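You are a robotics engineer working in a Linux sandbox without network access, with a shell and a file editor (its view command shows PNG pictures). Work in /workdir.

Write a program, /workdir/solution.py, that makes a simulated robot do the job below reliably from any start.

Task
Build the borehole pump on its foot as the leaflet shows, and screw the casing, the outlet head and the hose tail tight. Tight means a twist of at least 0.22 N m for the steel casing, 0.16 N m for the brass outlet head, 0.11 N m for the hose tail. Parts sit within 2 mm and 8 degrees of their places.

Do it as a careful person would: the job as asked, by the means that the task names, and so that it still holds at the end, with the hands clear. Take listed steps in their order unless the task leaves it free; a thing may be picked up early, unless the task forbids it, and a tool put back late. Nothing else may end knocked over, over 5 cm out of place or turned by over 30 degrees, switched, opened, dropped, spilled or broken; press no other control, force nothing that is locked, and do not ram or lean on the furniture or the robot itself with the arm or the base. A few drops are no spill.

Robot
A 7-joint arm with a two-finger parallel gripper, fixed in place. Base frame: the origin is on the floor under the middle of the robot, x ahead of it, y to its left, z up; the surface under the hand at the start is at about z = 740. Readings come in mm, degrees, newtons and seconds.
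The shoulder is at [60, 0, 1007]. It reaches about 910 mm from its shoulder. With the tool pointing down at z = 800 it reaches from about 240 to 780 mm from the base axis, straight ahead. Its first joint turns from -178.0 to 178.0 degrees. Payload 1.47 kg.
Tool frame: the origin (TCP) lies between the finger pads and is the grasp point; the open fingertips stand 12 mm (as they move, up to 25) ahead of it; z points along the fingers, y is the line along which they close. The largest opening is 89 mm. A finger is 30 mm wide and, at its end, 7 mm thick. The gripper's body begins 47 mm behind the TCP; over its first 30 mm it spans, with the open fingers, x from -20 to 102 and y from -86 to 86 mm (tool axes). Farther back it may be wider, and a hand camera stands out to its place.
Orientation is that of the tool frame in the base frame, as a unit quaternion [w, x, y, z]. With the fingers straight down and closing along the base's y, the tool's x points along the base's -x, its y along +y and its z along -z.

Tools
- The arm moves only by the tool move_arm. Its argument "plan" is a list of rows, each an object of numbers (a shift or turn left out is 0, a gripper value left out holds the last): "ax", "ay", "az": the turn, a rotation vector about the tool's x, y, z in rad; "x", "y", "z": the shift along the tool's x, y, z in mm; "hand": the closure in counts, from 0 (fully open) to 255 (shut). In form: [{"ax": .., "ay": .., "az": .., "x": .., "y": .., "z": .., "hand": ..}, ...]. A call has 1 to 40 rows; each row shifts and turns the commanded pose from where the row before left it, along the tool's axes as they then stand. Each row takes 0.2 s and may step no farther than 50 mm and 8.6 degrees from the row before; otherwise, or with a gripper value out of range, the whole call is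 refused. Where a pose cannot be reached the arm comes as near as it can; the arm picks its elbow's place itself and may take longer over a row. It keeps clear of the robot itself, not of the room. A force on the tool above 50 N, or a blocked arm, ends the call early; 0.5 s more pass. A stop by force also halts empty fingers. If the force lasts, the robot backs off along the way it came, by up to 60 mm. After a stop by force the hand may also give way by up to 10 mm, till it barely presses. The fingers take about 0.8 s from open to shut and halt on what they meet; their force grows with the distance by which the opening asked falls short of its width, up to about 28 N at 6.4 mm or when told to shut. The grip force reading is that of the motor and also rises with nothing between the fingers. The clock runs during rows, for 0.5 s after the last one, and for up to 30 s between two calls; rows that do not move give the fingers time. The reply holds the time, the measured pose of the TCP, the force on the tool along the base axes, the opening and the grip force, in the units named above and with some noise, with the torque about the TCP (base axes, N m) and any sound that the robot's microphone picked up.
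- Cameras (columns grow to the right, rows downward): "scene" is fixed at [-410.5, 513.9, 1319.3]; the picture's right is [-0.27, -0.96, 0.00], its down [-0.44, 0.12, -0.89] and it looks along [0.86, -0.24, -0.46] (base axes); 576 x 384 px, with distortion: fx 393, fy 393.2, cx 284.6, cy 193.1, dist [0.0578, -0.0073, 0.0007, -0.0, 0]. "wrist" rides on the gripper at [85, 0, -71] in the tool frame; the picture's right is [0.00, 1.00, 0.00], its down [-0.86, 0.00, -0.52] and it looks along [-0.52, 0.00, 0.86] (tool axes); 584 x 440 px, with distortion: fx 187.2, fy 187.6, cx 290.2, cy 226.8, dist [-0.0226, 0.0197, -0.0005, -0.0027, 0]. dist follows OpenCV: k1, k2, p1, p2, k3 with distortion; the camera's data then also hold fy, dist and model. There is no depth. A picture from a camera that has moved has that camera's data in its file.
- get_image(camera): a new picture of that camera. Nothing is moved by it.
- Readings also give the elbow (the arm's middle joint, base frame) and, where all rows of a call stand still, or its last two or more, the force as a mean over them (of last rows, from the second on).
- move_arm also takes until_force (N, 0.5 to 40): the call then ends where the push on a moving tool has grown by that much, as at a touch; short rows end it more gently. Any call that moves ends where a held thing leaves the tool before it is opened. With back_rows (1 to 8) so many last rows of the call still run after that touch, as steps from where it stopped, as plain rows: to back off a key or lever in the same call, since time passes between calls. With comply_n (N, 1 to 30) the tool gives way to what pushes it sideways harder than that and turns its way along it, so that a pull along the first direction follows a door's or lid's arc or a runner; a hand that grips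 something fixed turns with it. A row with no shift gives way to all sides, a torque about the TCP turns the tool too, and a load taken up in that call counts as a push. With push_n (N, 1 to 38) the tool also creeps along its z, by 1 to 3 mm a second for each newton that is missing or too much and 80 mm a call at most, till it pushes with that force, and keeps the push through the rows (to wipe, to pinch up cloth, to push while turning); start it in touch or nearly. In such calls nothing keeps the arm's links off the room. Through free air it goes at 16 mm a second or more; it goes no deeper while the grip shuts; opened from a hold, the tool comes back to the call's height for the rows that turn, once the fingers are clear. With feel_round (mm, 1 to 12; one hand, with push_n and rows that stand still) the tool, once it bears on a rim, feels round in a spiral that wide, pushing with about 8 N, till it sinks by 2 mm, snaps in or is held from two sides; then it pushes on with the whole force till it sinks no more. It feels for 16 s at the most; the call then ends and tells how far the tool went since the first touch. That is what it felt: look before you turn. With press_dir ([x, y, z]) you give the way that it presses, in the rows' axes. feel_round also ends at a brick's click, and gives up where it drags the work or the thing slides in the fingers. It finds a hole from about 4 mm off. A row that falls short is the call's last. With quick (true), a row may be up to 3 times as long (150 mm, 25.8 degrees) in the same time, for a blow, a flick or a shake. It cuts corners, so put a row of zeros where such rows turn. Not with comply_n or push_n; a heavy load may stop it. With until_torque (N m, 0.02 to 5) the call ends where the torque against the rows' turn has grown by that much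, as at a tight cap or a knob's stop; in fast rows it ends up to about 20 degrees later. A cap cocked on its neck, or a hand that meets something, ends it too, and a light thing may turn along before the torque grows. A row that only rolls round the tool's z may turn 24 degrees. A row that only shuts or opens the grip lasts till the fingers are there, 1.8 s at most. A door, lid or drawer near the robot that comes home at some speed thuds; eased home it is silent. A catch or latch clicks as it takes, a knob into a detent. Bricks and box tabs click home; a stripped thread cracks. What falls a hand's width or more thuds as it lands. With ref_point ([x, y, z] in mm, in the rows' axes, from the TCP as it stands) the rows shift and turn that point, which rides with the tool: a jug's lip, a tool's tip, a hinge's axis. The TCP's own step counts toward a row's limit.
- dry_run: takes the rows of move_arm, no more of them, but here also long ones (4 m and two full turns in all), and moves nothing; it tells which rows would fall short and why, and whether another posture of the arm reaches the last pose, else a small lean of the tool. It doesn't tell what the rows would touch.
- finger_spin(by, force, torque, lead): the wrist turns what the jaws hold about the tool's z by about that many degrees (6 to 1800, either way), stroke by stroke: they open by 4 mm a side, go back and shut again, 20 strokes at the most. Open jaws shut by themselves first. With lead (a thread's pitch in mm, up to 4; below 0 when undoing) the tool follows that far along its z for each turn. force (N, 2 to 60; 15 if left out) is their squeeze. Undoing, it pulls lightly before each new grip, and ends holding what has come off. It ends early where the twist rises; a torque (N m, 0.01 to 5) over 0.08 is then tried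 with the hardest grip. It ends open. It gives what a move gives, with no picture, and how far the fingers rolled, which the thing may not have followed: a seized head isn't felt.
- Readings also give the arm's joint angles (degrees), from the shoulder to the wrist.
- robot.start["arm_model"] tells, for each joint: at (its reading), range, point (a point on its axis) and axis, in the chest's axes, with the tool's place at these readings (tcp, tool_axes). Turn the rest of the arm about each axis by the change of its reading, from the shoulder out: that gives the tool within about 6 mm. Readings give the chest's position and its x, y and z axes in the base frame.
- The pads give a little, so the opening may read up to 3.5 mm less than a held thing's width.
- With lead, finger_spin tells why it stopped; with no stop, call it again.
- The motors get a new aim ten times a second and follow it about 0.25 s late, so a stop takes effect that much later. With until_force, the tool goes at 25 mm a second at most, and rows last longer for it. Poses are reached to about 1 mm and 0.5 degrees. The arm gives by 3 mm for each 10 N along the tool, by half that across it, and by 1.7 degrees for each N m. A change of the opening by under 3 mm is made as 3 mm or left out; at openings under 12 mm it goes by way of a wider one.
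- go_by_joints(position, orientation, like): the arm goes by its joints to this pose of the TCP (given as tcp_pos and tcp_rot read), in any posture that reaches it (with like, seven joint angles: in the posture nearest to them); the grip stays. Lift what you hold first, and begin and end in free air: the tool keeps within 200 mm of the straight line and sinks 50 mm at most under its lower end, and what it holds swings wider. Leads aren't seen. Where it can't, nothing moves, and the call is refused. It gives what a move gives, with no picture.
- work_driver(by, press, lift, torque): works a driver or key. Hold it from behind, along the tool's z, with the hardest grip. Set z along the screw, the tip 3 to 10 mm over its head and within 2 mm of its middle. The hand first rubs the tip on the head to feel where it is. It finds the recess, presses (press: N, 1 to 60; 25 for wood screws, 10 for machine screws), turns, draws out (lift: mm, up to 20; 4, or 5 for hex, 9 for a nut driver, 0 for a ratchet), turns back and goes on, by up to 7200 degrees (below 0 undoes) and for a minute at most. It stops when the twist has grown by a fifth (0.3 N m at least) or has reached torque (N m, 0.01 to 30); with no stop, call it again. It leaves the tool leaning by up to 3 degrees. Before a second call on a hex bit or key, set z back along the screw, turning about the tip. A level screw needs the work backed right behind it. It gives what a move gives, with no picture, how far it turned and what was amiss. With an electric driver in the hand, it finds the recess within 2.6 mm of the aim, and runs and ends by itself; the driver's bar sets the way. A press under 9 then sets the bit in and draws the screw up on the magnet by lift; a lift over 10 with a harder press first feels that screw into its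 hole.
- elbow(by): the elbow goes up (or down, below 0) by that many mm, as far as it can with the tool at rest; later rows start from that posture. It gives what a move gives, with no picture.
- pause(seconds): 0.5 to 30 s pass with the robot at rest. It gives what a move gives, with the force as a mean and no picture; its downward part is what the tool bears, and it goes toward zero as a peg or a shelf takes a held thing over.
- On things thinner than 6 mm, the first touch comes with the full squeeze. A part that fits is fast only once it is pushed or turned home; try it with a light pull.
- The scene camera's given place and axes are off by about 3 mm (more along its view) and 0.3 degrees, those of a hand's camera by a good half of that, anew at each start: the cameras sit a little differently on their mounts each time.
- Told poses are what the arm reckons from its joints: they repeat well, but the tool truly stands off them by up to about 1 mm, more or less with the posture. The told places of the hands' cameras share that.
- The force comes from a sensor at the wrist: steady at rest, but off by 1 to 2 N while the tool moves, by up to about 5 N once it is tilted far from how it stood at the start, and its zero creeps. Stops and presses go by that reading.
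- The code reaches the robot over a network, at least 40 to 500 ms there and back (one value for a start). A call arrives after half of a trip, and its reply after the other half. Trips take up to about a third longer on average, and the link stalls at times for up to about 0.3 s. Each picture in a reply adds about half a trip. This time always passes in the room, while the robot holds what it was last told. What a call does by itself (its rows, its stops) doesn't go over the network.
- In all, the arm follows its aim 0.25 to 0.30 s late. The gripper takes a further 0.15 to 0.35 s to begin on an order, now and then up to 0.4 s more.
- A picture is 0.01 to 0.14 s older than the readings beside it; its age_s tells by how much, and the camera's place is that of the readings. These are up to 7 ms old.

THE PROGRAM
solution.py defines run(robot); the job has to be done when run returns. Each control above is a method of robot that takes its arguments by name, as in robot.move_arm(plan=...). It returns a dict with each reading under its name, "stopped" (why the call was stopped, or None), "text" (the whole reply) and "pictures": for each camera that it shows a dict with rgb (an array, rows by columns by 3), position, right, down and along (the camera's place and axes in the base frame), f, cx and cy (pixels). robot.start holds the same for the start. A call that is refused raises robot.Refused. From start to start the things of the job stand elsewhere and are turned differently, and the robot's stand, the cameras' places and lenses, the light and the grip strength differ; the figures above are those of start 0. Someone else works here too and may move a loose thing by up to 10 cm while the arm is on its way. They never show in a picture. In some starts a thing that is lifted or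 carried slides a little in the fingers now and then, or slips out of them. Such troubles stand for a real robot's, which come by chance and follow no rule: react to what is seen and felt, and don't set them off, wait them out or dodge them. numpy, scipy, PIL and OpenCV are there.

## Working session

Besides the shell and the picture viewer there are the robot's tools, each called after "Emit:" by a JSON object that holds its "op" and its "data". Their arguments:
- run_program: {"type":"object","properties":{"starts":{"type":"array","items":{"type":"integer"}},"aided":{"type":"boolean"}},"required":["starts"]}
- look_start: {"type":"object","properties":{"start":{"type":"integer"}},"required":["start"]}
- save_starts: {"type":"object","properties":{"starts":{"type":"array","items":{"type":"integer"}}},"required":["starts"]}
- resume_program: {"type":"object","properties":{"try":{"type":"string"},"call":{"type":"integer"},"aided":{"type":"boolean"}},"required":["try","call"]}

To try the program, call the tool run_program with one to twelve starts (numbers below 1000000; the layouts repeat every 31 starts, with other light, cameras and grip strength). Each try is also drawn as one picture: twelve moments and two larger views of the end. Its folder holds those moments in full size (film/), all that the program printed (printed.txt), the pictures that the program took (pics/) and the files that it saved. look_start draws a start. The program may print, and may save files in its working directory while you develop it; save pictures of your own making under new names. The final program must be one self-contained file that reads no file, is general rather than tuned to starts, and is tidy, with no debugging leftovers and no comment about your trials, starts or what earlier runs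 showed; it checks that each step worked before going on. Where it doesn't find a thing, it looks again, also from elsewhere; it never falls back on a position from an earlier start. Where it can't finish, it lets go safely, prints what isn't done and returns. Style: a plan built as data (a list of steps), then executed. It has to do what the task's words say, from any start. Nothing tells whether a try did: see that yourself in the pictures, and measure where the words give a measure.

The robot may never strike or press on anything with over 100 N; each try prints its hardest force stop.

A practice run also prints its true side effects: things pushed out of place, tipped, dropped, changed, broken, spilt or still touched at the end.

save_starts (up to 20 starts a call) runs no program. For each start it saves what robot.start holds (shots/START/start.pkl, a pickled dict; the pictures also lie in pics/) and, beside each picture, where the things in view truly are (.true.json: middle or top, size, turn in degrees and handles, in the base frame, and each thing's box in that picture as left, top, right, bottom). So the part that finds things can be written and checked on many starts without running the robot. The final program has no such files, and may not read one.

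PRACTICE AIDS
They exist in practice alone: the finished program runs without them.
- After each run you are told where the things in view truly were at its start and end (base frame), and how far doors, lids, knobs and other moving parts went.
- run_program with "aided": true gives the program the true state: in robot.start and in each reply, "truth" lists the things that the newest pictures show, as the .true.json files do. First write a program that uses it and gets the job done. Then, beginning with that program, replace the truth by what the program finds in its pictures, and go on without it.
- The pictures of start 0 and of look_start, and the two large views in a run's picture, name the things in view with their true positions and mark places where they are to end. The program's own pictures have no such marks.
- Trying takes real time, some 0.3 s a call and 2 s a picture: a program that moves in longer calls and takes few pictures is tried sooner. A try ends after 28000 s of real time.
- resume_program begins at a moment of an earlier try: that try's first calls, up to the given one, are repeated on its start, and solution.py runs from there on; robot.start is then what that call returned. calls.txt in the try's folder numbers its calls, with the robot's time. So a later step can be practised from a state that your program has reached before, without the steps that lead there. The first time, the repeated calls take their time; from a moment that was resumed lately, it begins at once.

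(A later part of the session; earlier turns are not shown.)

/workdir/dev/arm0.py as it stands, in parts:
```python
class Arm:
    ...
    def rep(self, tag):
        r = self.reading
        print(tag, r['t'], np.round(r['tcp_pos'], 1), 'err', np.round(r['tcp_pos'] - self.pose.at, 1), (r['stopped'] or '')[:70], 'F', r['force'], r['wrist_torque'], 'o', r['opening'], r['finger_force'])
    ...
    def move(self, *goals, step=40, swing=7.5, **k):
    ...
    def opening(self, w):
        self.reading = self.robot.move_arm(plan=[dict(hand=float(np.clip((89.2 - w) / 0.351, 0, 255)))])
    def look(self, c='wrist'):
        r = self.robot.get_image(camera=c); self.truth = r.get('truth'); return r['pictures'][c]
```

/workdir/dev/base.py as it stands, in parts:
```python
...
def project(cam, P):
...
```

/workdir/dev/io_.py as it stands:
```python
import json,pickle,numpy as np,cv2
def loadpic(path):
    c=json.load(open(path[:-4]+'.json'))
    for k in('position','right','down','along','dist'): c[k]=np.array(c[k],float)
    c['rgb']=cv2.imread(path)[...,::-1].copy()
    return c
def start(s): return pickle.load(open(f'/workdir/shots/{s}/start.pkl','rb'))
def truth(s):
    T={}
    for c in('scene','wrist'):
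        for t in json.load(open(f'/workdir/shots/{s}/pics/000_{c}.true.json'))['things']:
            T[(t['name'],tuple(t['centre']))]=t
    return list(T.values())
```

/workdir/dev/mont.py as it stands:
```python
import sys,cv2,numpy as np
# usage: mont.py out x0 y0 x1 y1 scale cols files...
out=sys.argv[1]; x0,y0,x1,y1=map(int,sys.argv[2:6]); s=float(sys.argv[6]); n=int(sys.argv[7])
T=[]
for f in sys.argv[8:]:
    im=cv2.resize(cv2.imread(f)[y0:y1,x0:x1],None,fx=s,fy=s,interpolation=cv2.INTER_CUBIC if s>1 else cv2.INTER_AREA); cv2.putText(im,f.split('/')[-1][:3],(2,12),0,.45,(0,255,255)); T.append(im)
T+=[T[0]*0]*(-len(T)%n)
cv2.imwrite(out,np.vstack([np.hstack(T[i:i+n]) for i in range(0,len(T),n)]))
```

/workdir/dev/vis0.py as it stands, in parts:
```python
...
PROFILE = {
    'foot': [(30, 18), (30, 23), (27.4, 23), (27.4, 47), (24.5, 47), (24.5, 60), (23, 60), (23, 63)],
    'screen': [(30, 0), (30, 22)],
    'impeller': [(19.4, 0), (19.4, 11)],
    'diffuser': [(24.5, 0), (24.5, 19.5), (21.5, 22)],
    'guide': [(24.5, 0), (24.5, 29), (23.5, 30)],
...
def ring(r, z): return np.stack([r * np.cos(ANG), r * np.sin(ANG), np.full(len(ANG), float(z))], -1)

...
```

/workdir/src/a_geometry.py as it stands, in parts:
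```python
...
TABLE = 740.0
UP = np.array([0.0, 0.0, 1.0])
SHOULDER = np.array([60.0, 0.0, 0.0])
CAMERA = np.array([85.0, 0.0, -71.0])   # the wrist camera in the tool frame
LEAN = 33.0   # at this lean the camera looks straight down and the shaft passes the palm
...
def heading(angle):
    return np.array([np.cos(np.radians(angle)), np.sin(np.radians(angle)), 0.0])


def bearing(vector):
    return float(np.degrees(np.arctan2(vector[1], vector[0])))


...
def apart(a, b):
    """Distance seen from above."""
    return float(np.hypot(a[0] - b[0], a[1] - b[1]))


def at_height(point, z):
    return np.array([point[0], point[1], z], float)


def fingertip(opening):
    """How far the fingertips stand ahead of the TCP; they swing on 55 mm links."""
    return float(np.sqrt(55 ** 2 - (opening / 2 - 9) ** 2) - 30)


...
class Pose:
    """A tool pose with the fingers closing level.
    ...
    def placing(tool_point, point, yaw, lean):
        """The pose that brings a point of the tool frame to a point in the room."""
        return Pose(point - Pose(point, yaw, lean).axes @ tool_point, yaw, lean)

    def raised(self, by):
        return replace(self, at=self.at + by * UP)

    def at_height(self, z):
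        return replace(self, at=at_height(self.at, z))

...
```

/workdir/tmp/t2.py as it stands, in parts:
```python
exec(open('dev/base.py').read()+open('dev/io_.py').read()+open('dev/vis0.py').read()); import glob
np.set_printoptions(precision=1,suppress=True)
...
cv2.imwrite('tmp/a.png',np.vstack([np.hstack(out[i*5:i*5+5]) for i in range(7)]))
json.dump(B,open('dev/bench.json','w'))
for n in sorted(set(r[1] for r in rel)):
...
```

```bash
cd /workdir
cat > dev/x9.py <<'EOF'
AX = np.array([519.6, 40.3, 0])
def run(robot):
    a = Arm(robot); tail = a.reading['opening'] < 30
    H = 11 + fingertip(22) if tail else 6.5 + fingertip(55); top = 969 if tail else 941
    def st():
        a.look(); return [(u['centre'], u['foot_top_z'], u['tilt']) for u in a.truth if apart(u['centre'], AX) < 15][-1:]
    a.pose = Pose(at_height(AX, (975 if tail else 952) + H), 0, 0)
    for dx, dy in ((4, 0), (3, 0), (0, 3), (2.2, 0), (0, 2.2), (1.5, 0), (0, 1.5), (0.8, 0), (0, 0)):
        Q = Pose(at_height(AX + [dx, dy, 0], top + H), 0, 0); a.move(Q)
        a.move(Q.raised(-14), until_force=8); a.rep('%s %s bottom %.1f' % (dx, dy, a.reading['tcp_pos'][2] - H))
        a.move(a.pose.raised(-2)); r = robot.pause(seconds=0.5); print('    pushed %.1f' % (r['tcp_pos'][2] - H), np.round(r['tcp_pos'] - AX, 1)[:2], r['force'], r['wrist_torque'], st())
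        if not a.move(Q, until_force=10): a.rep('held'); break
EOF
cat src/a_geometry.py dev/model1.py dev/arm0.py dev/x9.py > solution.py
```

```text
(no output)
```

Emit:
{"op": "resume_program", "data": {"try": "runs/016_start1", "call": 202, "aided": true}}

```text
start 1: the program ran to its end; ended at 431 s after 12 calls; force stops 0; side effects: bp head is still touched; picture: runs/018_start1/film.png
truly, at the start (base frame, mm): blue intake screen middle [615.0, -20.0, 751.0], turned -179.0 degrees; cream impeller middle [632.0, 167.0, 746.0], turned 70.0 degrees; black diffuser middle [357.0, -69.0, 751.0], turned -123.0 degrees; cream impeller middle [383.0, 164.0, 746.0], turned 19.0 degrees; black diffuser middle [486.0, -127.0, 751.0], turned 7.0 degrees; cream impeller middle [456.0, 206.0, 746.0], turned 48.0 degrees; black diffuser middle [490.0, -208.0, 751.0], turned -136.0 degrees; cream impeller middle [638.0, 246.0, 746.0], turned 98.0 degrees; black diffuser middle [372.0, -262.0, 751.0], turned -165.0 degrees; cream impeller middle [375.0, 31.0, 746.0], turned -138.0 degrees; black diffuser middle [348.0, -158.0, 751.0], turned -70.0 degrees; green shaft guide middle [583.0, -229.0, 755.0], turned 51.0 degrees; red poppet middle [366.0, 238.0, 755.0], turned -14.0 degrees; steel casing middle [560.0, -327.0, 812.0], turned 4.0 degrees; brass outlet head middle [590.0, -105.0, 758.0], turned 65.0 degrees; hose tail middle [589.0, 375.0, 763.0], turned -6.0 degrees
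truly, at the end (base frame, mm): blue intake screen middle [520.0, 40.0, 779.0], turned -177.0 degrees; green shaft guide middle [520.0, 40.0, 914.0], turned 74.0 degrees; steel casing middle [520.0, 40.0, 864.0], turned 48.0 degrees; brass outlet head middle [520.0, 40.0, 953.0], turned 79.0 degrees; hose tail middle [589.0, 375.0, 763.0], turned -6.0 degrees; leaflet middle [784.0, 40.0, 873.0], turned -90.0 degrees; small drilled block middle [560.0, 285.0, 751.0], turned -90.0 degrees
4 0 bottom 935.5 421.8 [523.6  40.7 963.8] err [0.  0.4 0. ] stopped in row 1: the force on the tool changed by as much as was aske F [0.0, -0.2, -1.7] [0.04, -0.01, 0.0] o 54.4 27.4
    pushed 935.2 [4.3 0.5] [-0.1, -0.5, 1.1] [0.09, -0.08, 0.0] [([523.0, 41.0, 952.0], [932.0, 973.0], 5)]
3 0 bottom 935.2 427.1 [522.6  40.1 963.5] err [-0.  -0.2  0. ] stopped in row 1: the force on the tool changed by as much as was aske F [-0.2, -0.3, -1.7] [0.05, -0.02, 0.0] o 54.0 27.4
    pushed 934.6 [3.5 0. ] [-0.1, -0.2, 0.8] [0.05, -0.05, 0.01] [([523.0, 40.0, 953.0], [935.0, 972.0], 1)]
held 430.6 [521.1  40.4 962.5] err [-1.5  0.1  0. ] stopped in row 1: the force on the tool changed by as much as was aske F [-1.1, -0.1, -1.6] [0.02, 0.02, 0.01] o 54.0 27.4
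```

Emit:
{"op": "resume_program", "data": {"try": "runs/016_start1", "call": 222, "aided": true}}

```text
start 1: the program ran to its end; ended at 580 s after 54 calls; force stops 0; side effects: bp tail is still touched; picture: runs/019_start1/film.png
truly, at the start (base frame, mm): blue intake screen middle [615.0, -20.0, 751.0], turned -179.0 degrees; cream impeller middle [632.0, 167.0, 746.0], turned 70.0 degrees; black diffuser middle [357.0, -69.0, 751.0], turned -123.0 degrees; cream impeller middle [383.0, 164.0, 746.0], turned 19.0 degrees; black diffuser middle [486.0, -127.0, 751.0], turned 7.0 degrees; cream impeller middle [456.0, 206.0, 746.0], turned 48.0 degrees; black diffuser middle [490.0, -208.0, 751.0], turned -136.0 degrees; cream impeller middle [638.0, 246.0, 746.0], turned 98.0 degrees; black diffuser middle [372.0, -262.0, 751.0], turned -165.0 degrees; cream impeller middle [375.0, 31.0, 746.0], turned -138.0 degrees; black diffuser middle [348.0, -158.0, 751.0], turned -70.0 degrees; green shaft guide middle [583.0, -229.0, 755.0], turned 51.0 degrees; red poppet middle [366.0, 238.0, 755.0], turned -14.0 degrees; steel casing middle [560.0, -327.0, 812.0], turned 4.0 degrees; brass outlet head middle [590.0, -105.0, 758.0], turned 65.0 degrees; hose tail middle [589.0, 375.0, 763.0], turned -6.0 degrees
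truly, at the end (base frame, mm): blue intake screen middle [520.0, 40.0, 779.0], turned -177.0 degrees; red poppet middle [520.0, 40.0, 932.0], turned -126.0 degrees; steel casing middle [520.0, 40.0, 864.0], turned 48.0 degrees; brass outlet head middle [520.0, 40.0, 948.0], turned 82.0 degrees; hose tail middle [519.0, 40.0, 988.0], turned -30.0 degrees; leaflet middle [784.0, 40.0, 873.0], turned -90.0 degrees; small drilled block middle [560.0, 285.0, 751.0], turned -90.0 degrees
 27.6
    pushed 970.1 [4. 0.] [-1.0, -0.3, 3.4] [0.04, 0.05, 0.0] [([523.0, 40.0, 989.0], [966.0, 1012.0], 0)]
3 0 bottom 969.9 541.0 [ 522.7   39.8 1005.9] err [ 0.1 -0.5  0. ] stopped in row 1: the force on the tool changed by as much as was aske F [-0.5, -0.2, 1.8] [0.07, 0.02, 0.0] o 21.8 27.4
    pushed 969.8 [ 3.2 -0.5] [-1.0, -0.4, 3.7] [0.08, 0.03, 0.0] [([523.0, 40.0, 989.0], [966.0, 1012.0], 0)]
0 3 bottom 967.1 546.0 [ 520.1   41.  1003.1] err [ 0.5 -2.3  0. ] stopped in row 1: the force on the tool changed by as much as was aske F [0.7, -3.7, -0.4] [0.0, -0.07, 0.0] o 21.8 27.7
    pushed 968.5 [0.4 1.7] [0.6, -4.3, 1.9] [-0.07, 0.03, 0.0] [([520.0, 42.0, 988.0], [965.0, 1011.0], 0)]
2.2 0 bottom 969.3 551.0 [ 522.3   40.3 1005.3] err [ 0.5 -0.   0. ] stopped in row 1: the force on the tool changed by as much as was aske F [-0.9, -0.3, -0.1] [0.03, 0.03, 0.0] o 21.8 28.2
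    pushed 969.1 [2.5 0. ] [-2.3, -0.3, 3.0] [0.03, 0.01, 0.0] [([522.0, 40.0, 988.0], [965.0, 1011.0], 0)]
0 2.2 bottom 965.3 556.1 [ 519.9   40.4 1001.3] err [ 0.3 -2.1  0. ] stopped in row 1: the force on the tool changed by as much as was aske F [1.0, -2.8, 0.4] [0.04, -0.08, 0.01] o 21.8 27.8
    pushed 965.3 [0.4 0.2] [-1.3, -4.7, 4.1] [0.0, 0.01, 0.02] [([520.0, 40.0, 984.0], [961.0, 1007.0], 0)]
1.5 0 bottom 968.1 561.1 [ 521.1   40.1 1004.1] err [ 0.  -0.2  0. ] stopped in row 1: the force on the tool changed by as much as was aske F [-1.5, -0.3, 0.0] [0.06, 0.02, -0.01] o 21.8 27.7
    pushed 967.8 [ 1.3 -0.1] [-1.1, -0.2, 2.1] [0.06, 0.02, -0.01] [([521.0, 40.0, 987.0], [964.0, 1010.0], 0)]
0 1.5 bottom 965.1 566.2 [ 520.    41.  1001.1] err [ 0.4 -0.8  0. ] stopped in row 1: the force on the tool changed by as much as was aske F [0.0, -2.1, 0.8] [-0.04, -0.06, 0.0] o 21.8 27.7
    pushed 965.1 [0.4 0.7] [-0.3, -2.9, 3.7] [-0.01, -0.05, 0.0] [([520.0, 41.0, 984.0], [961.0, 1007.0], 0)]
0.8 0 bottom 964.8 571.4 [ 520.7   40.5 1000.8] err [0.3 0.2 0. ] stopped in row 1: the force on the tool changed by as much as was aske F [-0.3, -0.4, 1.1] [0.06, 0.05, 0.0] o 21.8 28.4
    pushed 964.8 [1.1 0.2] [-1.4, -0.7, 3.8] [0.09, 0.02, 0.0] [([520.0, 40.0, 984.0], [961.0, 1007.0], 0)]
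0 0 bottom 965.1 576.6 [ 520.5   40.1 1001.1] err [ 0.9 -0.2  0. ] stopped in row 1: the force on the tool changed by as much as was aske F [-0.2, -0.4, 0.7] [0.07, 0.02, 0.0] o 21.8 27.9
    pushed 964.9 [0.4 0. ] [-0.6, -0.5, 3.9] [0.05, 0.05, 0.0] [([520.0, 40.0, 984.0], [961.0, 1007.0], 0)]
```

```bash
cd /workdir
cat > dev/x10.py <<'EOF'
def run(robot):
    robot.start.update(robot.pause(seconds=0.5)) if 'tcp_pos' not in robot.start else None
    a = Arm(robot); a.opening(89); seen = {}
    for p in ([450, 180], [511, 181], [452, 344], [485, 133], [513, 98], [556, 202], [640, 264]):
        p = at_height(p, TABLE); az = bearing(p - SHOULDER)
        P = Pose.placing(CAMERA, p + 190 * UP, az + 20, LEAN) if p[1] > 150 else Pose.placing(CAMERA, p + 290 * UP, 60, LEAN)
        a.move(a.pose.at_height(1000), P.at_height(1000), P); a.look()
        for u in a.truth: seen[tuple(u['centre'])] = (u['name'], u['centre'], u['tilt'], u['foot_top_z'], u['yaw'])
    for v in seen.values(): print(v)
EOF
cat src/a_geometry.py dev/model1.py dev/arm0.py dev/x10.py > solution.py
```

```text
(no output)
```

Emit:
{"op": "resume_program", "data": {"try": "runs/009_start1", "call": 155, "aided": true}}

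```text
start 1: the program ran to its end; ended at 270 s after 15 calls; force stops 0; side effects: none; picture: runs/020_start1/film.png
truly, at the start (base frame, mm): blue intake screen middle [615.0, -20.0, 751.0], turned -179.0 degrees; cream impeller middle [632.0, 167.0, 746.0], turned 70.0 degrees; black diffuser middle [357.0, -69.0, 751.0], turned -123.0 degrees; cream impeller middle [383.0, 164.0, 746.0], turned 19.0 degrees; black diffuser middle [486.0, -127.0, 751.0], turned 7.0 degrees; cream impeller middle [456.0, 206.0, 746.0], turned 48.0 degrees; black diffuser middle [490.0, -208.0, 751.0], turned -136.0 degrees; cream impeller middle [638.0, 246.0, 746.0], turned 98.0 degrees; black diffuser middle [372.0, -262.0, 751.0], turned -165.0 degrees; cream impeller middle [375.0, 31.0, 746.0], turned -138.0 degrees; black diffuser middle [348.0, -158.0, 751.0], turned -70.0 degrees; green shaft guide middle [583.0, -229.0, 755.0], turned 51.0 degrees; red poppet middle [366.0, 238.0, 755.0], turned -14.0 degrees; steel casing middle [560.0, -327.0, 812.0], turned 4.0 degrees; brass outlet head middle [590.0, -105.0, 758.0], turned 65.0 degrees; hose tail middle [589.0, 375.0, 763.0], turned -6.0 degrees
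truly, at the end (base frame, mm): blue intake screen middle [520.0, 40.0, 779.0], turned -179.0 degrees; black diffuser middle [520.0, 40.0, 815.0], turned -37.0 degrees; cream impeller middle [520.0, 40.0, 832.0], turned -90.0 degrees; cream impeller middle [450.0, 180.0, 745.0], turned -161.0 degrees; black diffuser middle [511.0, 181.0, 751.0], turned -110.0 degrees; cream impeller middle [452.0, 344.0, 746.0], turned -62.0 degrees; black diffuser middle [485.0, 133.0, 751.0], turned 149.0 degrees; cream impeller middle [513.0, 98.0, 759.0], turned -65.0 degrees; black diffuser middle [556.0, 202.0, 758.0], turned 73.0 degrees; green shaft guide middle [644.0, 270.0, 765.0], turned -162.0 degrees; red poppet middle [366.0, 238.0, 755.0], turned -14.0 degrees; steel casing middle [560.0, -327.0, 812.0], turned 4.0 degrees; brass outlet head middle [590.0, -105.0, 758.0], turned 65.0 degrees; hose tail middle [589.0, 375.0, 763.0], turned -6.0 degrees; small drilled block middle [560.0, 286.0, 751.0], turned -90.0 degrees; leaflet middle [784.0, 40.0, 873.0], turned -90.0 degrees
('blue intake screen', [520.0, 40.0, 779.0], 0, [768.0, 790.0], -179.0)
('cream impeller', [520.0, 40.0, 812.0], 0, [807.0, 818.0], 30.0)
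('black diffuser', [520.0, 40.0, 815.0], 0, [804.0, 826.0], -37.0)
('cream impeller', [520.0, 40.0, 832.0], 0, [826.0, 837.0], -90.0)
('black diffuser', [520.0, 33.0, 895.0], 68, [866.0, 923.0], 8.0)
('cream impeller', [450.0, 180.0, 745.0], 180, [740.0, 751.0], -161.0)
('black diffuser', [511.0, 181.0, 751.0], 0, [740.0, 762.0], -110.0)
('cream impeller', [452.0, 344.0, 746.0], 0, [740.0, 751.0], -62.0)
('black diffuser', [485.0, 133.0, 751.0], 180, [740.0, 762.0], 149.0)
('cream impeller', [513.0, 98.0, 759.0], 161, [746.0, 772.0], -65.0)
('black diffuser', [556.0, 202.0, 758.0], 158, [735.0, 781.0], 73.0)
('green shaft guide', [644.0, 270.0, 765.0], 90, [738.0, 791.0], -162.0)
('red poppet', [366.0, 238.0, 755.0], 0, [740.0, 770.0], -14.0)
('steel casing', [560.0, -327.0, 812.0], 0, [740.0, 884.0], 4.0)
('brass outlet head', [590.0, -105.0, 758.0], 0, [740.0, 775.0], 65.0)
('hose tail', [589.0, 375.0, 763.0], 0, [740.0, 786.0], -6.0)
('black diffuser', [511.0, 34.0, 897.0], 65, [862.0, 933.0], -16.0)
('black diffuser', [516.0, 34.0, 895.0], 67, [865.0, 924.0], -24.0)
```

```bash
cd /workdir && python3 dev/mont.py tmp/a.png 190 140 390 300 2 4 runs/020_start1/pics/*wrist.png
```

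```text
(no output)
```

View /workdir/tmp/a.png

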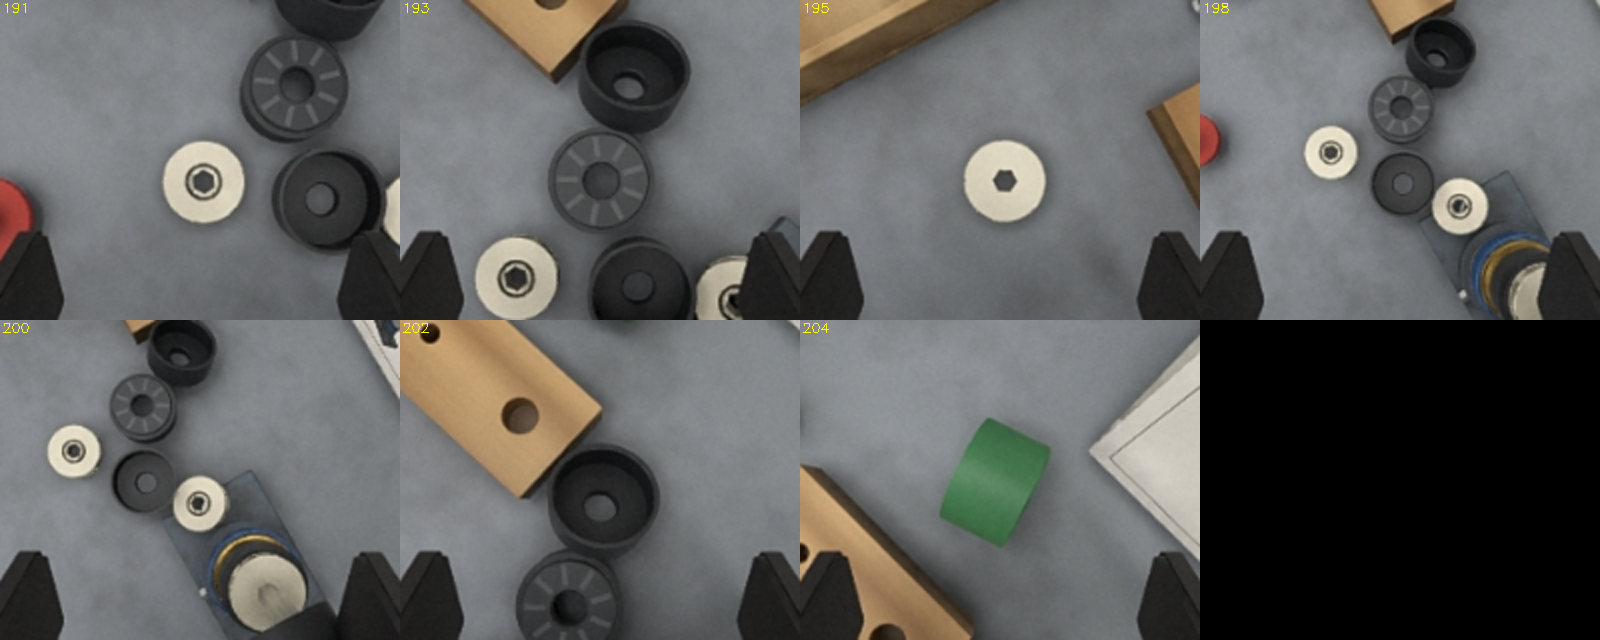

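```bash
cd /workdir
python3 - <<'EOF'
import glob,cv2,numpy as np
T=[]
for s in (28,18):
    f=sorted(glob.glob(f'/workdir/runs/008_start{s}/pics/*wrist.png'))[1:]
    T+= [cv2.imread(x)[:350] for x in f[7:11]]
cv2.imwrite('/workdir/tmp/a.png',np.vstack([np.hstack(T[i:i+2]) for i in range(0,8,2)]))
EOF
```

```text
(no output)
```

View /workdir/tmp/a.png

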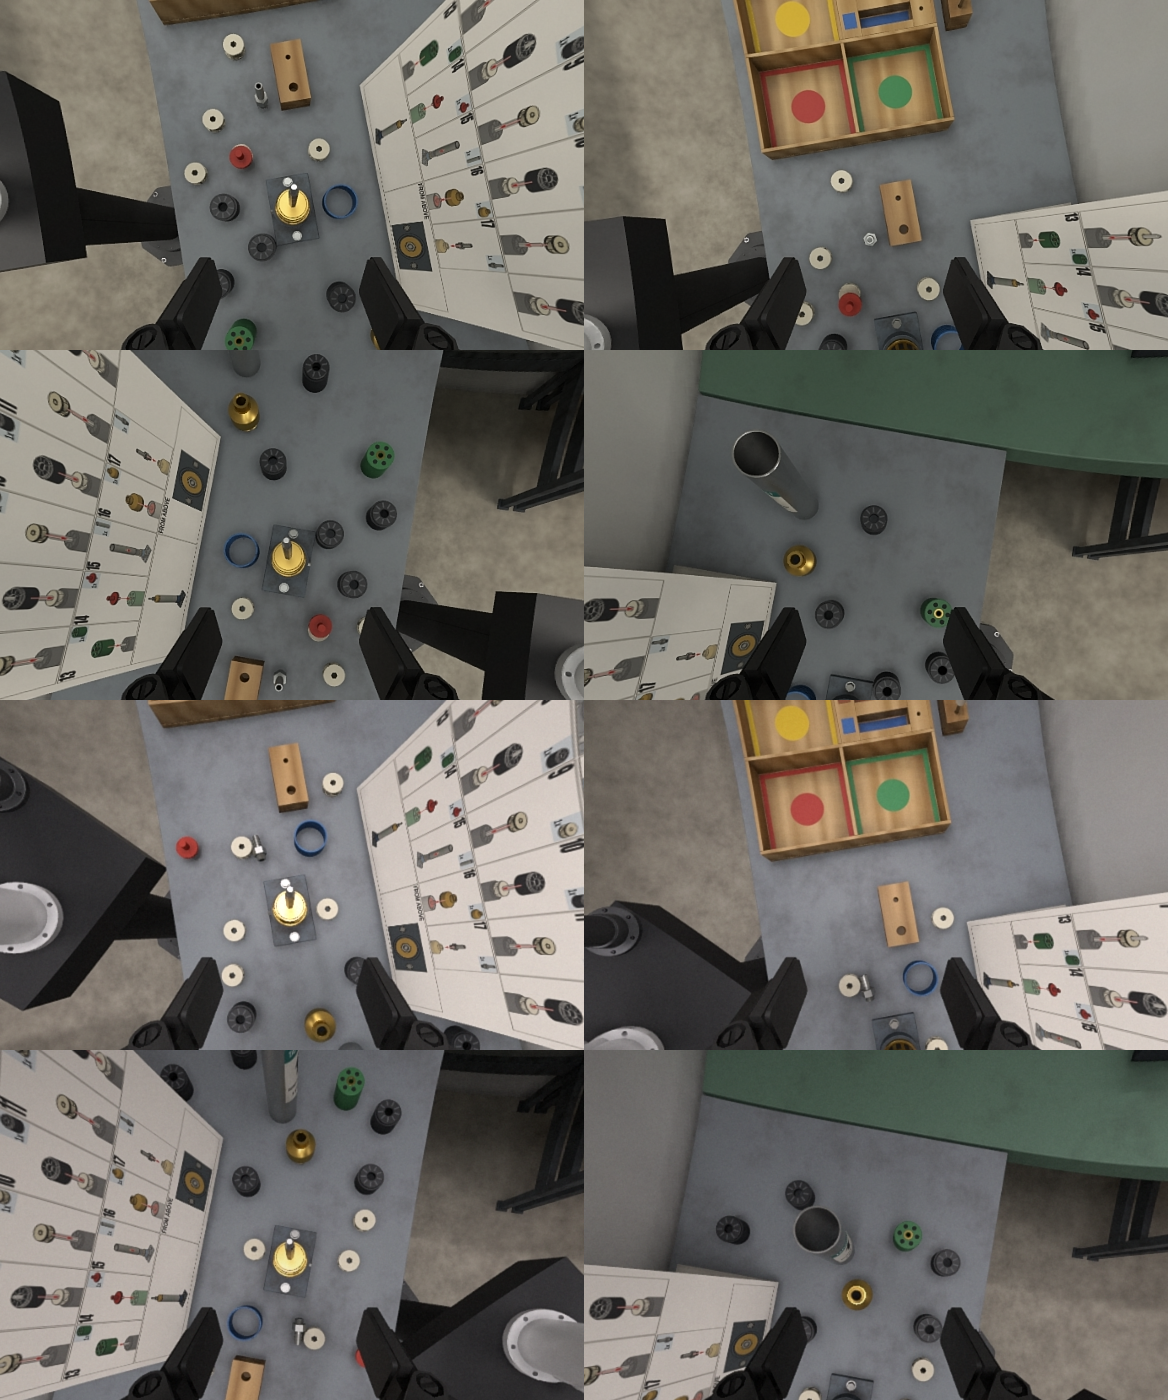

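```bash
cd /workdir
cat > tmp/c1.py <<'EOF'
exec(open('dev/base.py').read()+open('dev/io_.py').read()+open('dev/vis0.py').read()); import glob
np.set_printoptions(precision=2,suppress=True,linewidth=200)
B=json.load(open('dev/bench.json')); S={}
for s in (0,2,4,11,15,17,18,20,28,13,3,10):
    F=np.array([*B[str(s)][0],740]); b=np.radians(B[str(s)][1]); e1=np.array([np.cos(b),np.sin(b),0]); e2=np.array([-e1[1],e1[0],0])
    for f in sorted(glob.glob(f'runs/008_start{s}/pics/*wrist.png'))[8:12]:
        c=loadpic(f); I=cv2.GaussianBlur(c['rgb'].astype(np.float32),(0,0),.6)
        U,V=np.meshgrid(np.arange(-200,150,10),np.arange(-400,350,10)); P=F+U.reshape(-1,1)*e1+V.reshape(-1,1)*e2; uv=project(c,P); k=(uv[:,0]>0)&(uv[:,0]<583)&(uv[:,1]>0)&(uv[:,1]<250); px=I[uv[k,1].astype(int),uv[k,0].astype(int)]
        bg=np.median(px,0); S.setdefault('table',[]).append(px/bg); S.setdefault('bg',[]).append(bg[None])
        for t in truth(s):
            n=[k for k in PROFILE if k in t['name']][0]
            if t['tilt']>5: continue
            p=np.array([*t['centre'][:2],t['foot_top_z'][0]]); uv=project(c,p+[0,0,20])
            if not(20<uv[0]<560 and 20<uv[1]<245): continue
            m=np.zeros(I.shape[:2],np.uint8); R=[ring(*x)+p for x in PROFILE[n]]
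            for a,b2 in zip(R,R[1:]): cv2.fillConvexPoly(m,cv2.convexHull(project(c,np.vstack([a,b2])).round().astype(np.int32)),1)
            m=cv2.erode(m,np.ones((3,3))); S.setdefault(n,[]).append(I[m>0]/bg)
print('bg',np.vstack(S.pop('bg'))[::4].round())
q=[5,25,50,75,95]
for n,v in S.items():
    v=np.vstack(v); L=v.mean(1); d=L+.15
    print('%-9s'%n,'L',np.percentile(L,q),'R-B',np.percentile((v[:,0]-v[:,2])/d,q),'G-mid',np.percentile((v[:,1]-(v[:,0]+v[:,2])/2)/d,q))
import matplotlib; matplotlib.use('Agg'); import matplotlib.pyplot as plt
fig,ax=plt.subplots(1,2,figsize=(14,7))
for n,col in zip(('table','screen','impeller','diffuser','guide','poppet','head','casing','tail'),('gray','b','y','k','g','r','orange','c','m')):
    v=np.vstack(S[n]); v=v[np.random.choice(len(v),1500)]; L=v.mean(1); d=L+.15; x=(v[:,0]-v[:,2])/d
    ax[0].plot(x,(v[:,1]-(v[:,0]+v[:,2])/2)/d,'.',c=col,ms=2); ax[1].plot(x,L,'.',c=col,ms=2)
plt.tight_layout(); plt.savefig('tmp/a.png',dpi=80)
EOF
python3 tmp/c1.py
```

```text
bg [[137. 131. 123.]
 [148. 157. 165.]
 [125. 126. 126.]
 [172. 183. 194.]
 [134. 137. 142.]
 [130. 138. 143.]
 [134. 134. 139.]
 [130. 130. 125.]
 [106. 109. 107.]
 [124. 133. 138.]
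 [105. 103. 106.]
 [110. 113. 114.]]
table     L [0.56 0.92 1.   1.05 1.13] R-B [-0.03 -0.02 -0.01  0.    0.45] G-mid [-0.01 -0.01 -0.    0.    0.03]
screen    L [0.28 0.44 0.72 0.84 0.93] R-B [-0.66 -0.49 -0.2  -0.05 -0.03] G-mid [-0.05 -0.03 -0.02 -0.01  0.  ]
impeller  L [0.64 1.29 1.54 1.62 1.71] R-B [0.09 0.13 0.16 0.17 0.19] G-mid [-0.    0.02  0.02  0.03  0.03]
poppet    L [0.41 0.66 0.72 0.76 0.82] R-B [0.53 0.85 0.93 1.   1.13] G-mid [-0.48 -0.42 -0.39 -0.36 -0.23]
tail      L [0.5  0.63 0.83 1.1  1.43] R-B [0.   0.03 0.04 0.07 0.12] G-mid [-0.    0.    0.01  0.01  0.03]
diffuser  L [0.2  0.38 0.49 0.59 0.72] R-B [-0.03 -0.    0.01  0.02  0.04] G-mid [-0.02 -0.01 -0.01 -0.    0.01]
guide     L [0.33 0.45 0.65 0.73 0.82] R-B [-0.06 -0.04 -0.03 -0.    0.37] G-mid [0.15 0.27 0.32 0.37 0.42]
casing    L [0.25 0.38 0.62 0.7  1.05] R-B [-0.01  0.01  0.03  0.06  0.11] G-mid [-0.01  0.    0.01  0.02  0.04]
head      L [0.24 0.54 0.66 0.81 1.31] R-B [0.21 0.59 0.69 0.75 0.89] G-mid [0.03 0.09 0.11 0.12 0.14]Traceback (most recent call last):
  File "/workdir/tmp/c1.py", line 23, in <module>
    import matplotlib; matplotlib.use('Agg'); import matplotlib.pyplot as plt
    ^^^^^^^^^^^^^^^^^
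ModuleNotFoundError: No module named 'matplotlib'
```

```bash
cd /workdir && python3 - <<'EOF'
exec(open('dev/base.py').read()+open('dev/io_.py').read()); import glob
B=json.load(open('dev/bench.json'));T=[]
for s in (0,2,4,11,15,17,18,20,28,13,3,10):
    c=loadpic(sorted(glob.glob(f'runs/008_start{s}/pics/*wrist.png'))[2]); F=np.array([*B[str(s)][0],740])
    u,v=project(c,F+[0,0,80]).round().astype(int); im=cv2.resize(c['rgb'][v-50:v+50,u-55:u+55,::-1],None,fx=3,fy=3,interpolation=cv2.INTER_CUBIC); cv2.putText(im,str(s),(2,14),0,.5,(0,255,255)); T.append(im)
cv2.imwrite('tmp/a.png',np.vstack([np.hstack(T[i:i+4]) for i in range(0,12,4)]))
EOF
```

```text
(no output)
```

View /workdir/tmp/a.png

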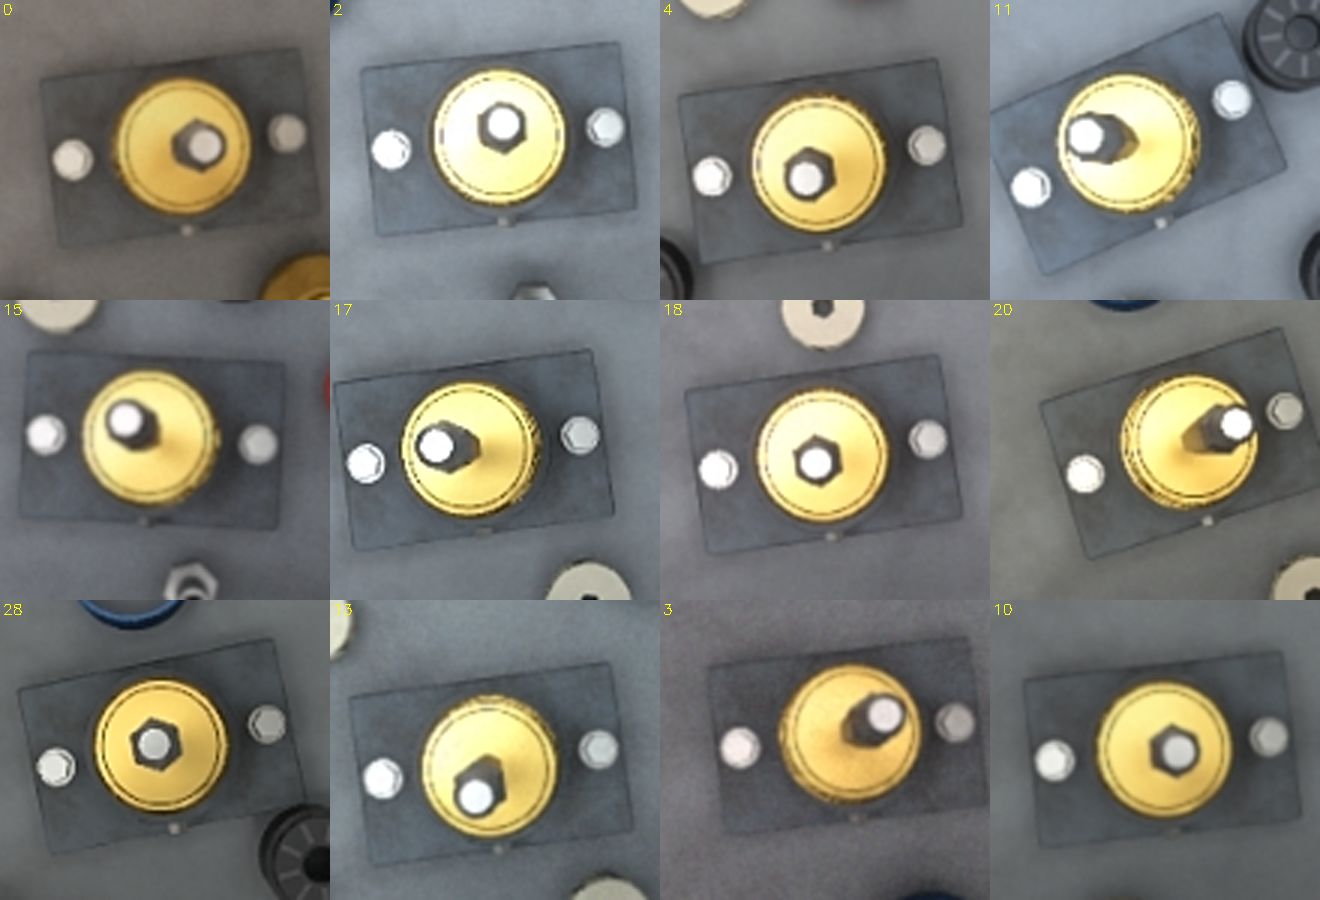

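```bash
cd /workdir && python3 - <<'EOF'
exec(open('dev/io_.py').read())
for s in (28,20,18,15):
    print(s,[(t['name'][:8],t['centre'],t['foot_top_z'],t['tilt']) for t in truth(s) if t['tilt']>1 or t['foot_top_z'][0]>741])
print(sorted({len(truth(s)) for s in range(31)}))
print([k for k in start(0)['pictures']['wrist']], start(0)['pictures']['wrist']['model'])
EOF
cat > src/b_parts.py <<'EOF'

# ---------------------------------------------------------------- the parts and the plan

@dataclass(frozen=True)
class Kind:
    """A part's shape about its axis and how it is handled. Heights count from its lower end."""
    name: str
    colour: str
    outline: tuple   # corners of the outer shape as (radius, height)
    bore: float      # radius of the hole right through it
    rims: tuple      # circles that show from above as (radius, height, +1 if the part lies inside)
    hold: float      # where the fingertips cross its axis for fitting
    lean: float      # the tool's lean for fitting
    rests: tuple = (0, 90, 180)   # tilts at which it can lie on the bench

    @property
    def height(self):
        return self.outline[-1][1]

    @property
    def radius(self):
        return max(r for r, _ in self.outline)

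    @property
    def waist(self):
        """The height of the middle of its widest section."""
        return float(np.mean([z for r, z in self.outline if r == self.radius]))

    def width_at(self, height):
        return 2 * float(np.interp(height, *np.transpose(self.outline)[::-1]))


SCREEN = Kind("intake screen", "blue", ((30, 0), (30, 22)), 28, ((30, 22, 1),), 14, LEAN, (0, 90))
IMPELLER = Kind("impeller", "cream", ((19.4, 0), (19.4, 11)), 5.5, ((19.4, 11, 1), (5.5, 11, -1)), 4.8, LEAN)
DIFFUSER = Kind("diffuser", "black", ((24.5, 0), (24.5, 19), (21.7, 22)), 7.3,
                ((24.5, 19, 1), (7.3, 22, -1)), 9, LEAN)
GUIDE = Kind("shaft guide", "green", ((24.5, 0), (24.5, 30)), 4.5, ((24.5, 29, 1),), 14, 45)
POPPET = Kind("poppet", "red", ((3.5, 0), (3.5, 13), (20, 13), (20, 16.5), (6.2, 17), (6.2, 30)), 0,
              ((20, 16, 1),), 22.5, 45, (0, 38, 135, 180))
CASING = Kind("casing", "steel", ((27.5, 0), (27.5, 144)), 25, ((25, 144, 1),), 114, 45)
HEAD = Kind("outlet head", "brass", ((24.5, 0), (24.5, 5), (27.5, 5), (27.5, 18), (13, 28), (13, 35.5)), 8,
            ((27.5, 18, 1),), 9, 45, (0, 90, 145, 180))
TAIL = Kind("hose tail", "steel", ((8, 0), (8, 9), (12, 9), (12, 20), (6.7, 20), (6.7, 46)), 4,
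            ((4, 46, -1),), 27, 45)


@dataclass(frozen=True)
class Step:
    """One picture of the leaflet: a part, the height of its seat over the bench, and its twist in N m."""
    kind: Kind
    seat: float
    twist: float = 0.0


PLAN = [
    Step(SCREEN, 28),
    *(step for stage in range(5) for step in (Step(IMPELLER, 67 + 19 * stage), Step(DIFFUSER, 64 + 19 * stage))),
    Step(GUIDE, 159),
    Step(POPPET, 176),
    Step(CASING, 52, twist=0.22),
    Step(HEAD, 190.5, twist=0.16),
    Step(TAIL, 217, twist=0.11),
]
CIRCLE = np.array([heading(angle) for angle in range(0, 360, 15)])


@dataclass(frozen=True, eq=False)
class Part:
    """A part in the room: the middle of its axis, and the direction of its upper end."""
    kind: Kind
    centre: np.ndarray
    axis: np.ndarray

    @staticmethod
    def resting(kind, place, tilt=0.0, towards=0.0):
        sin, cos = np.sin(np.radians(tilt)), np.cos(np.radians(tilt))
        rise = max(r * abs(sin) - (z - kind.height / 2) * cos for r, z in kind.outline)
        return Part(kind, at_height(place, TABLE + rise), sin * heading(towards) + cos * UP)

    @property
    def tilt(self):
        return float(np.degrees(np.arccos(np.clip(self.axis[2], -1, 1))))

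    @property
    def lowest(self):
        return float(self.rings(self.kind.outline)[..., 2].min())

    def at(self, height):
        return self.centre + (height - self.kind.height / 2) * self.axis

    def rings(self, corners, circle=CIRCLE):
        """Points round the axis for each (radius, height)."""
        towards = heading(bearing(self.axis))
        across = np.array([-towards[1], towards[0], 0.0])
        along = self.axis[2] * towards - (self.axis @ towards) * UP
        spokes = circle[:, :1] * along + circle[:, 1:2] * across
        return np.array([self.at(z) + r * spokes for r, z in corners])

    def surface(self, spacing=3.0):
        """Points all over the outer shape."""
        outline = np.array([(0, 0), *self.kind.outline, (0, self.kind.height)], float)
        corners = [np.linspace(a, b, int(np.linalg.norm(b - a) / spacing) + 2) for a, b in zip(outline, outline[1:])]
        circle = np.array([heading(angle) for angle in range(0, 360, 6)])
        return self.rings(np.vstack(corners), circle).reshape(-1, 3)

EOF
cat > tmp/g1.py <<'EOF'
exec(open('src/a_geometry.py').read()+open('dev/base.py').read()+open('dev/io_.py').read()); import glob
def hand_pieces(opening):
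    half, tip = opening / 2, fingertip(opening)
    def slab(*sections):
        return np.array([(x, y, z) for (x0, x1), (y0, y1), z in sections for x in (x0, x1) for y in (y0, y1)], float)
    finger = [slab(((-15, 15), (half, half + 7), tip), ((-15, 15), (half, half + 12), tip - 42)),
              slab(((-10, 10), (half + 4, half + 16), tip - 26), ((-14, 14), (half - 2, half + 24), tip - 46)),
              slab(((-14, 14), (half - 2, half + 24), tip - 46), ((-14, 14), (0, half + 42), -47))]
    return finger + [p * (1, -1, 1) for p in finger]
T=[]
for f,w in (('runs/020_start1/pics/195_wrist.png',88.8),('runs/009_start1/pics/027_wrist.png',38.5),('runs/009_start1/pics/032_wrist.png',53),(sorted(glob.glob('runs/016_start1/pics/*wrist.png'))[8],21.8)):
    c=loadpic(f); im=np.clip(c['rgb'][...,::-1]*1.6,0,255).astype(np.uint8).copy(); im=cv2.resize(im,None,fx=2,fy=2,interpolation=cv2.INTER_CUBIC)
    cam=dict(c,position=CAMERA,right=np.array([0,1.,0]),down=np.array([-.857,0,-.515]),along=np.array([-.515,0,.857]))
    for P in hand_pieces(w): cv2.polylines(im,[cv2.convexHull((2*project(cam,P)).round().astype(np.int32))],True,(0,255,255))
    T.append(im[400:760,240:940])
cv2.imwrite('tmp/a.png',np.vstack([np.hstack(T[:2]),np.hstack(T[2:])]))
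EOF
python3 tmp/g1.py
```

```text
28 [('red popp', [546.0, -6.0, 766.0], [751.0, 781.0], 0)]
20 [('red popp', [405.0, -29.0, 758.0], [728.0, 788.0], 57)]
18 [('hose tai', [332.0, 350.0, 751.0], [734.0, 768.0], 90)]
15 [('red popp', [499.0, 345.0, 755.0], [740.0, 770.0], 180)]
[16]
['position', 'right', 'down', 'along', 'f', 'cx', 'cy', 'fy', 'dist', 'model', 'age_s', 'rgb'] radial
```

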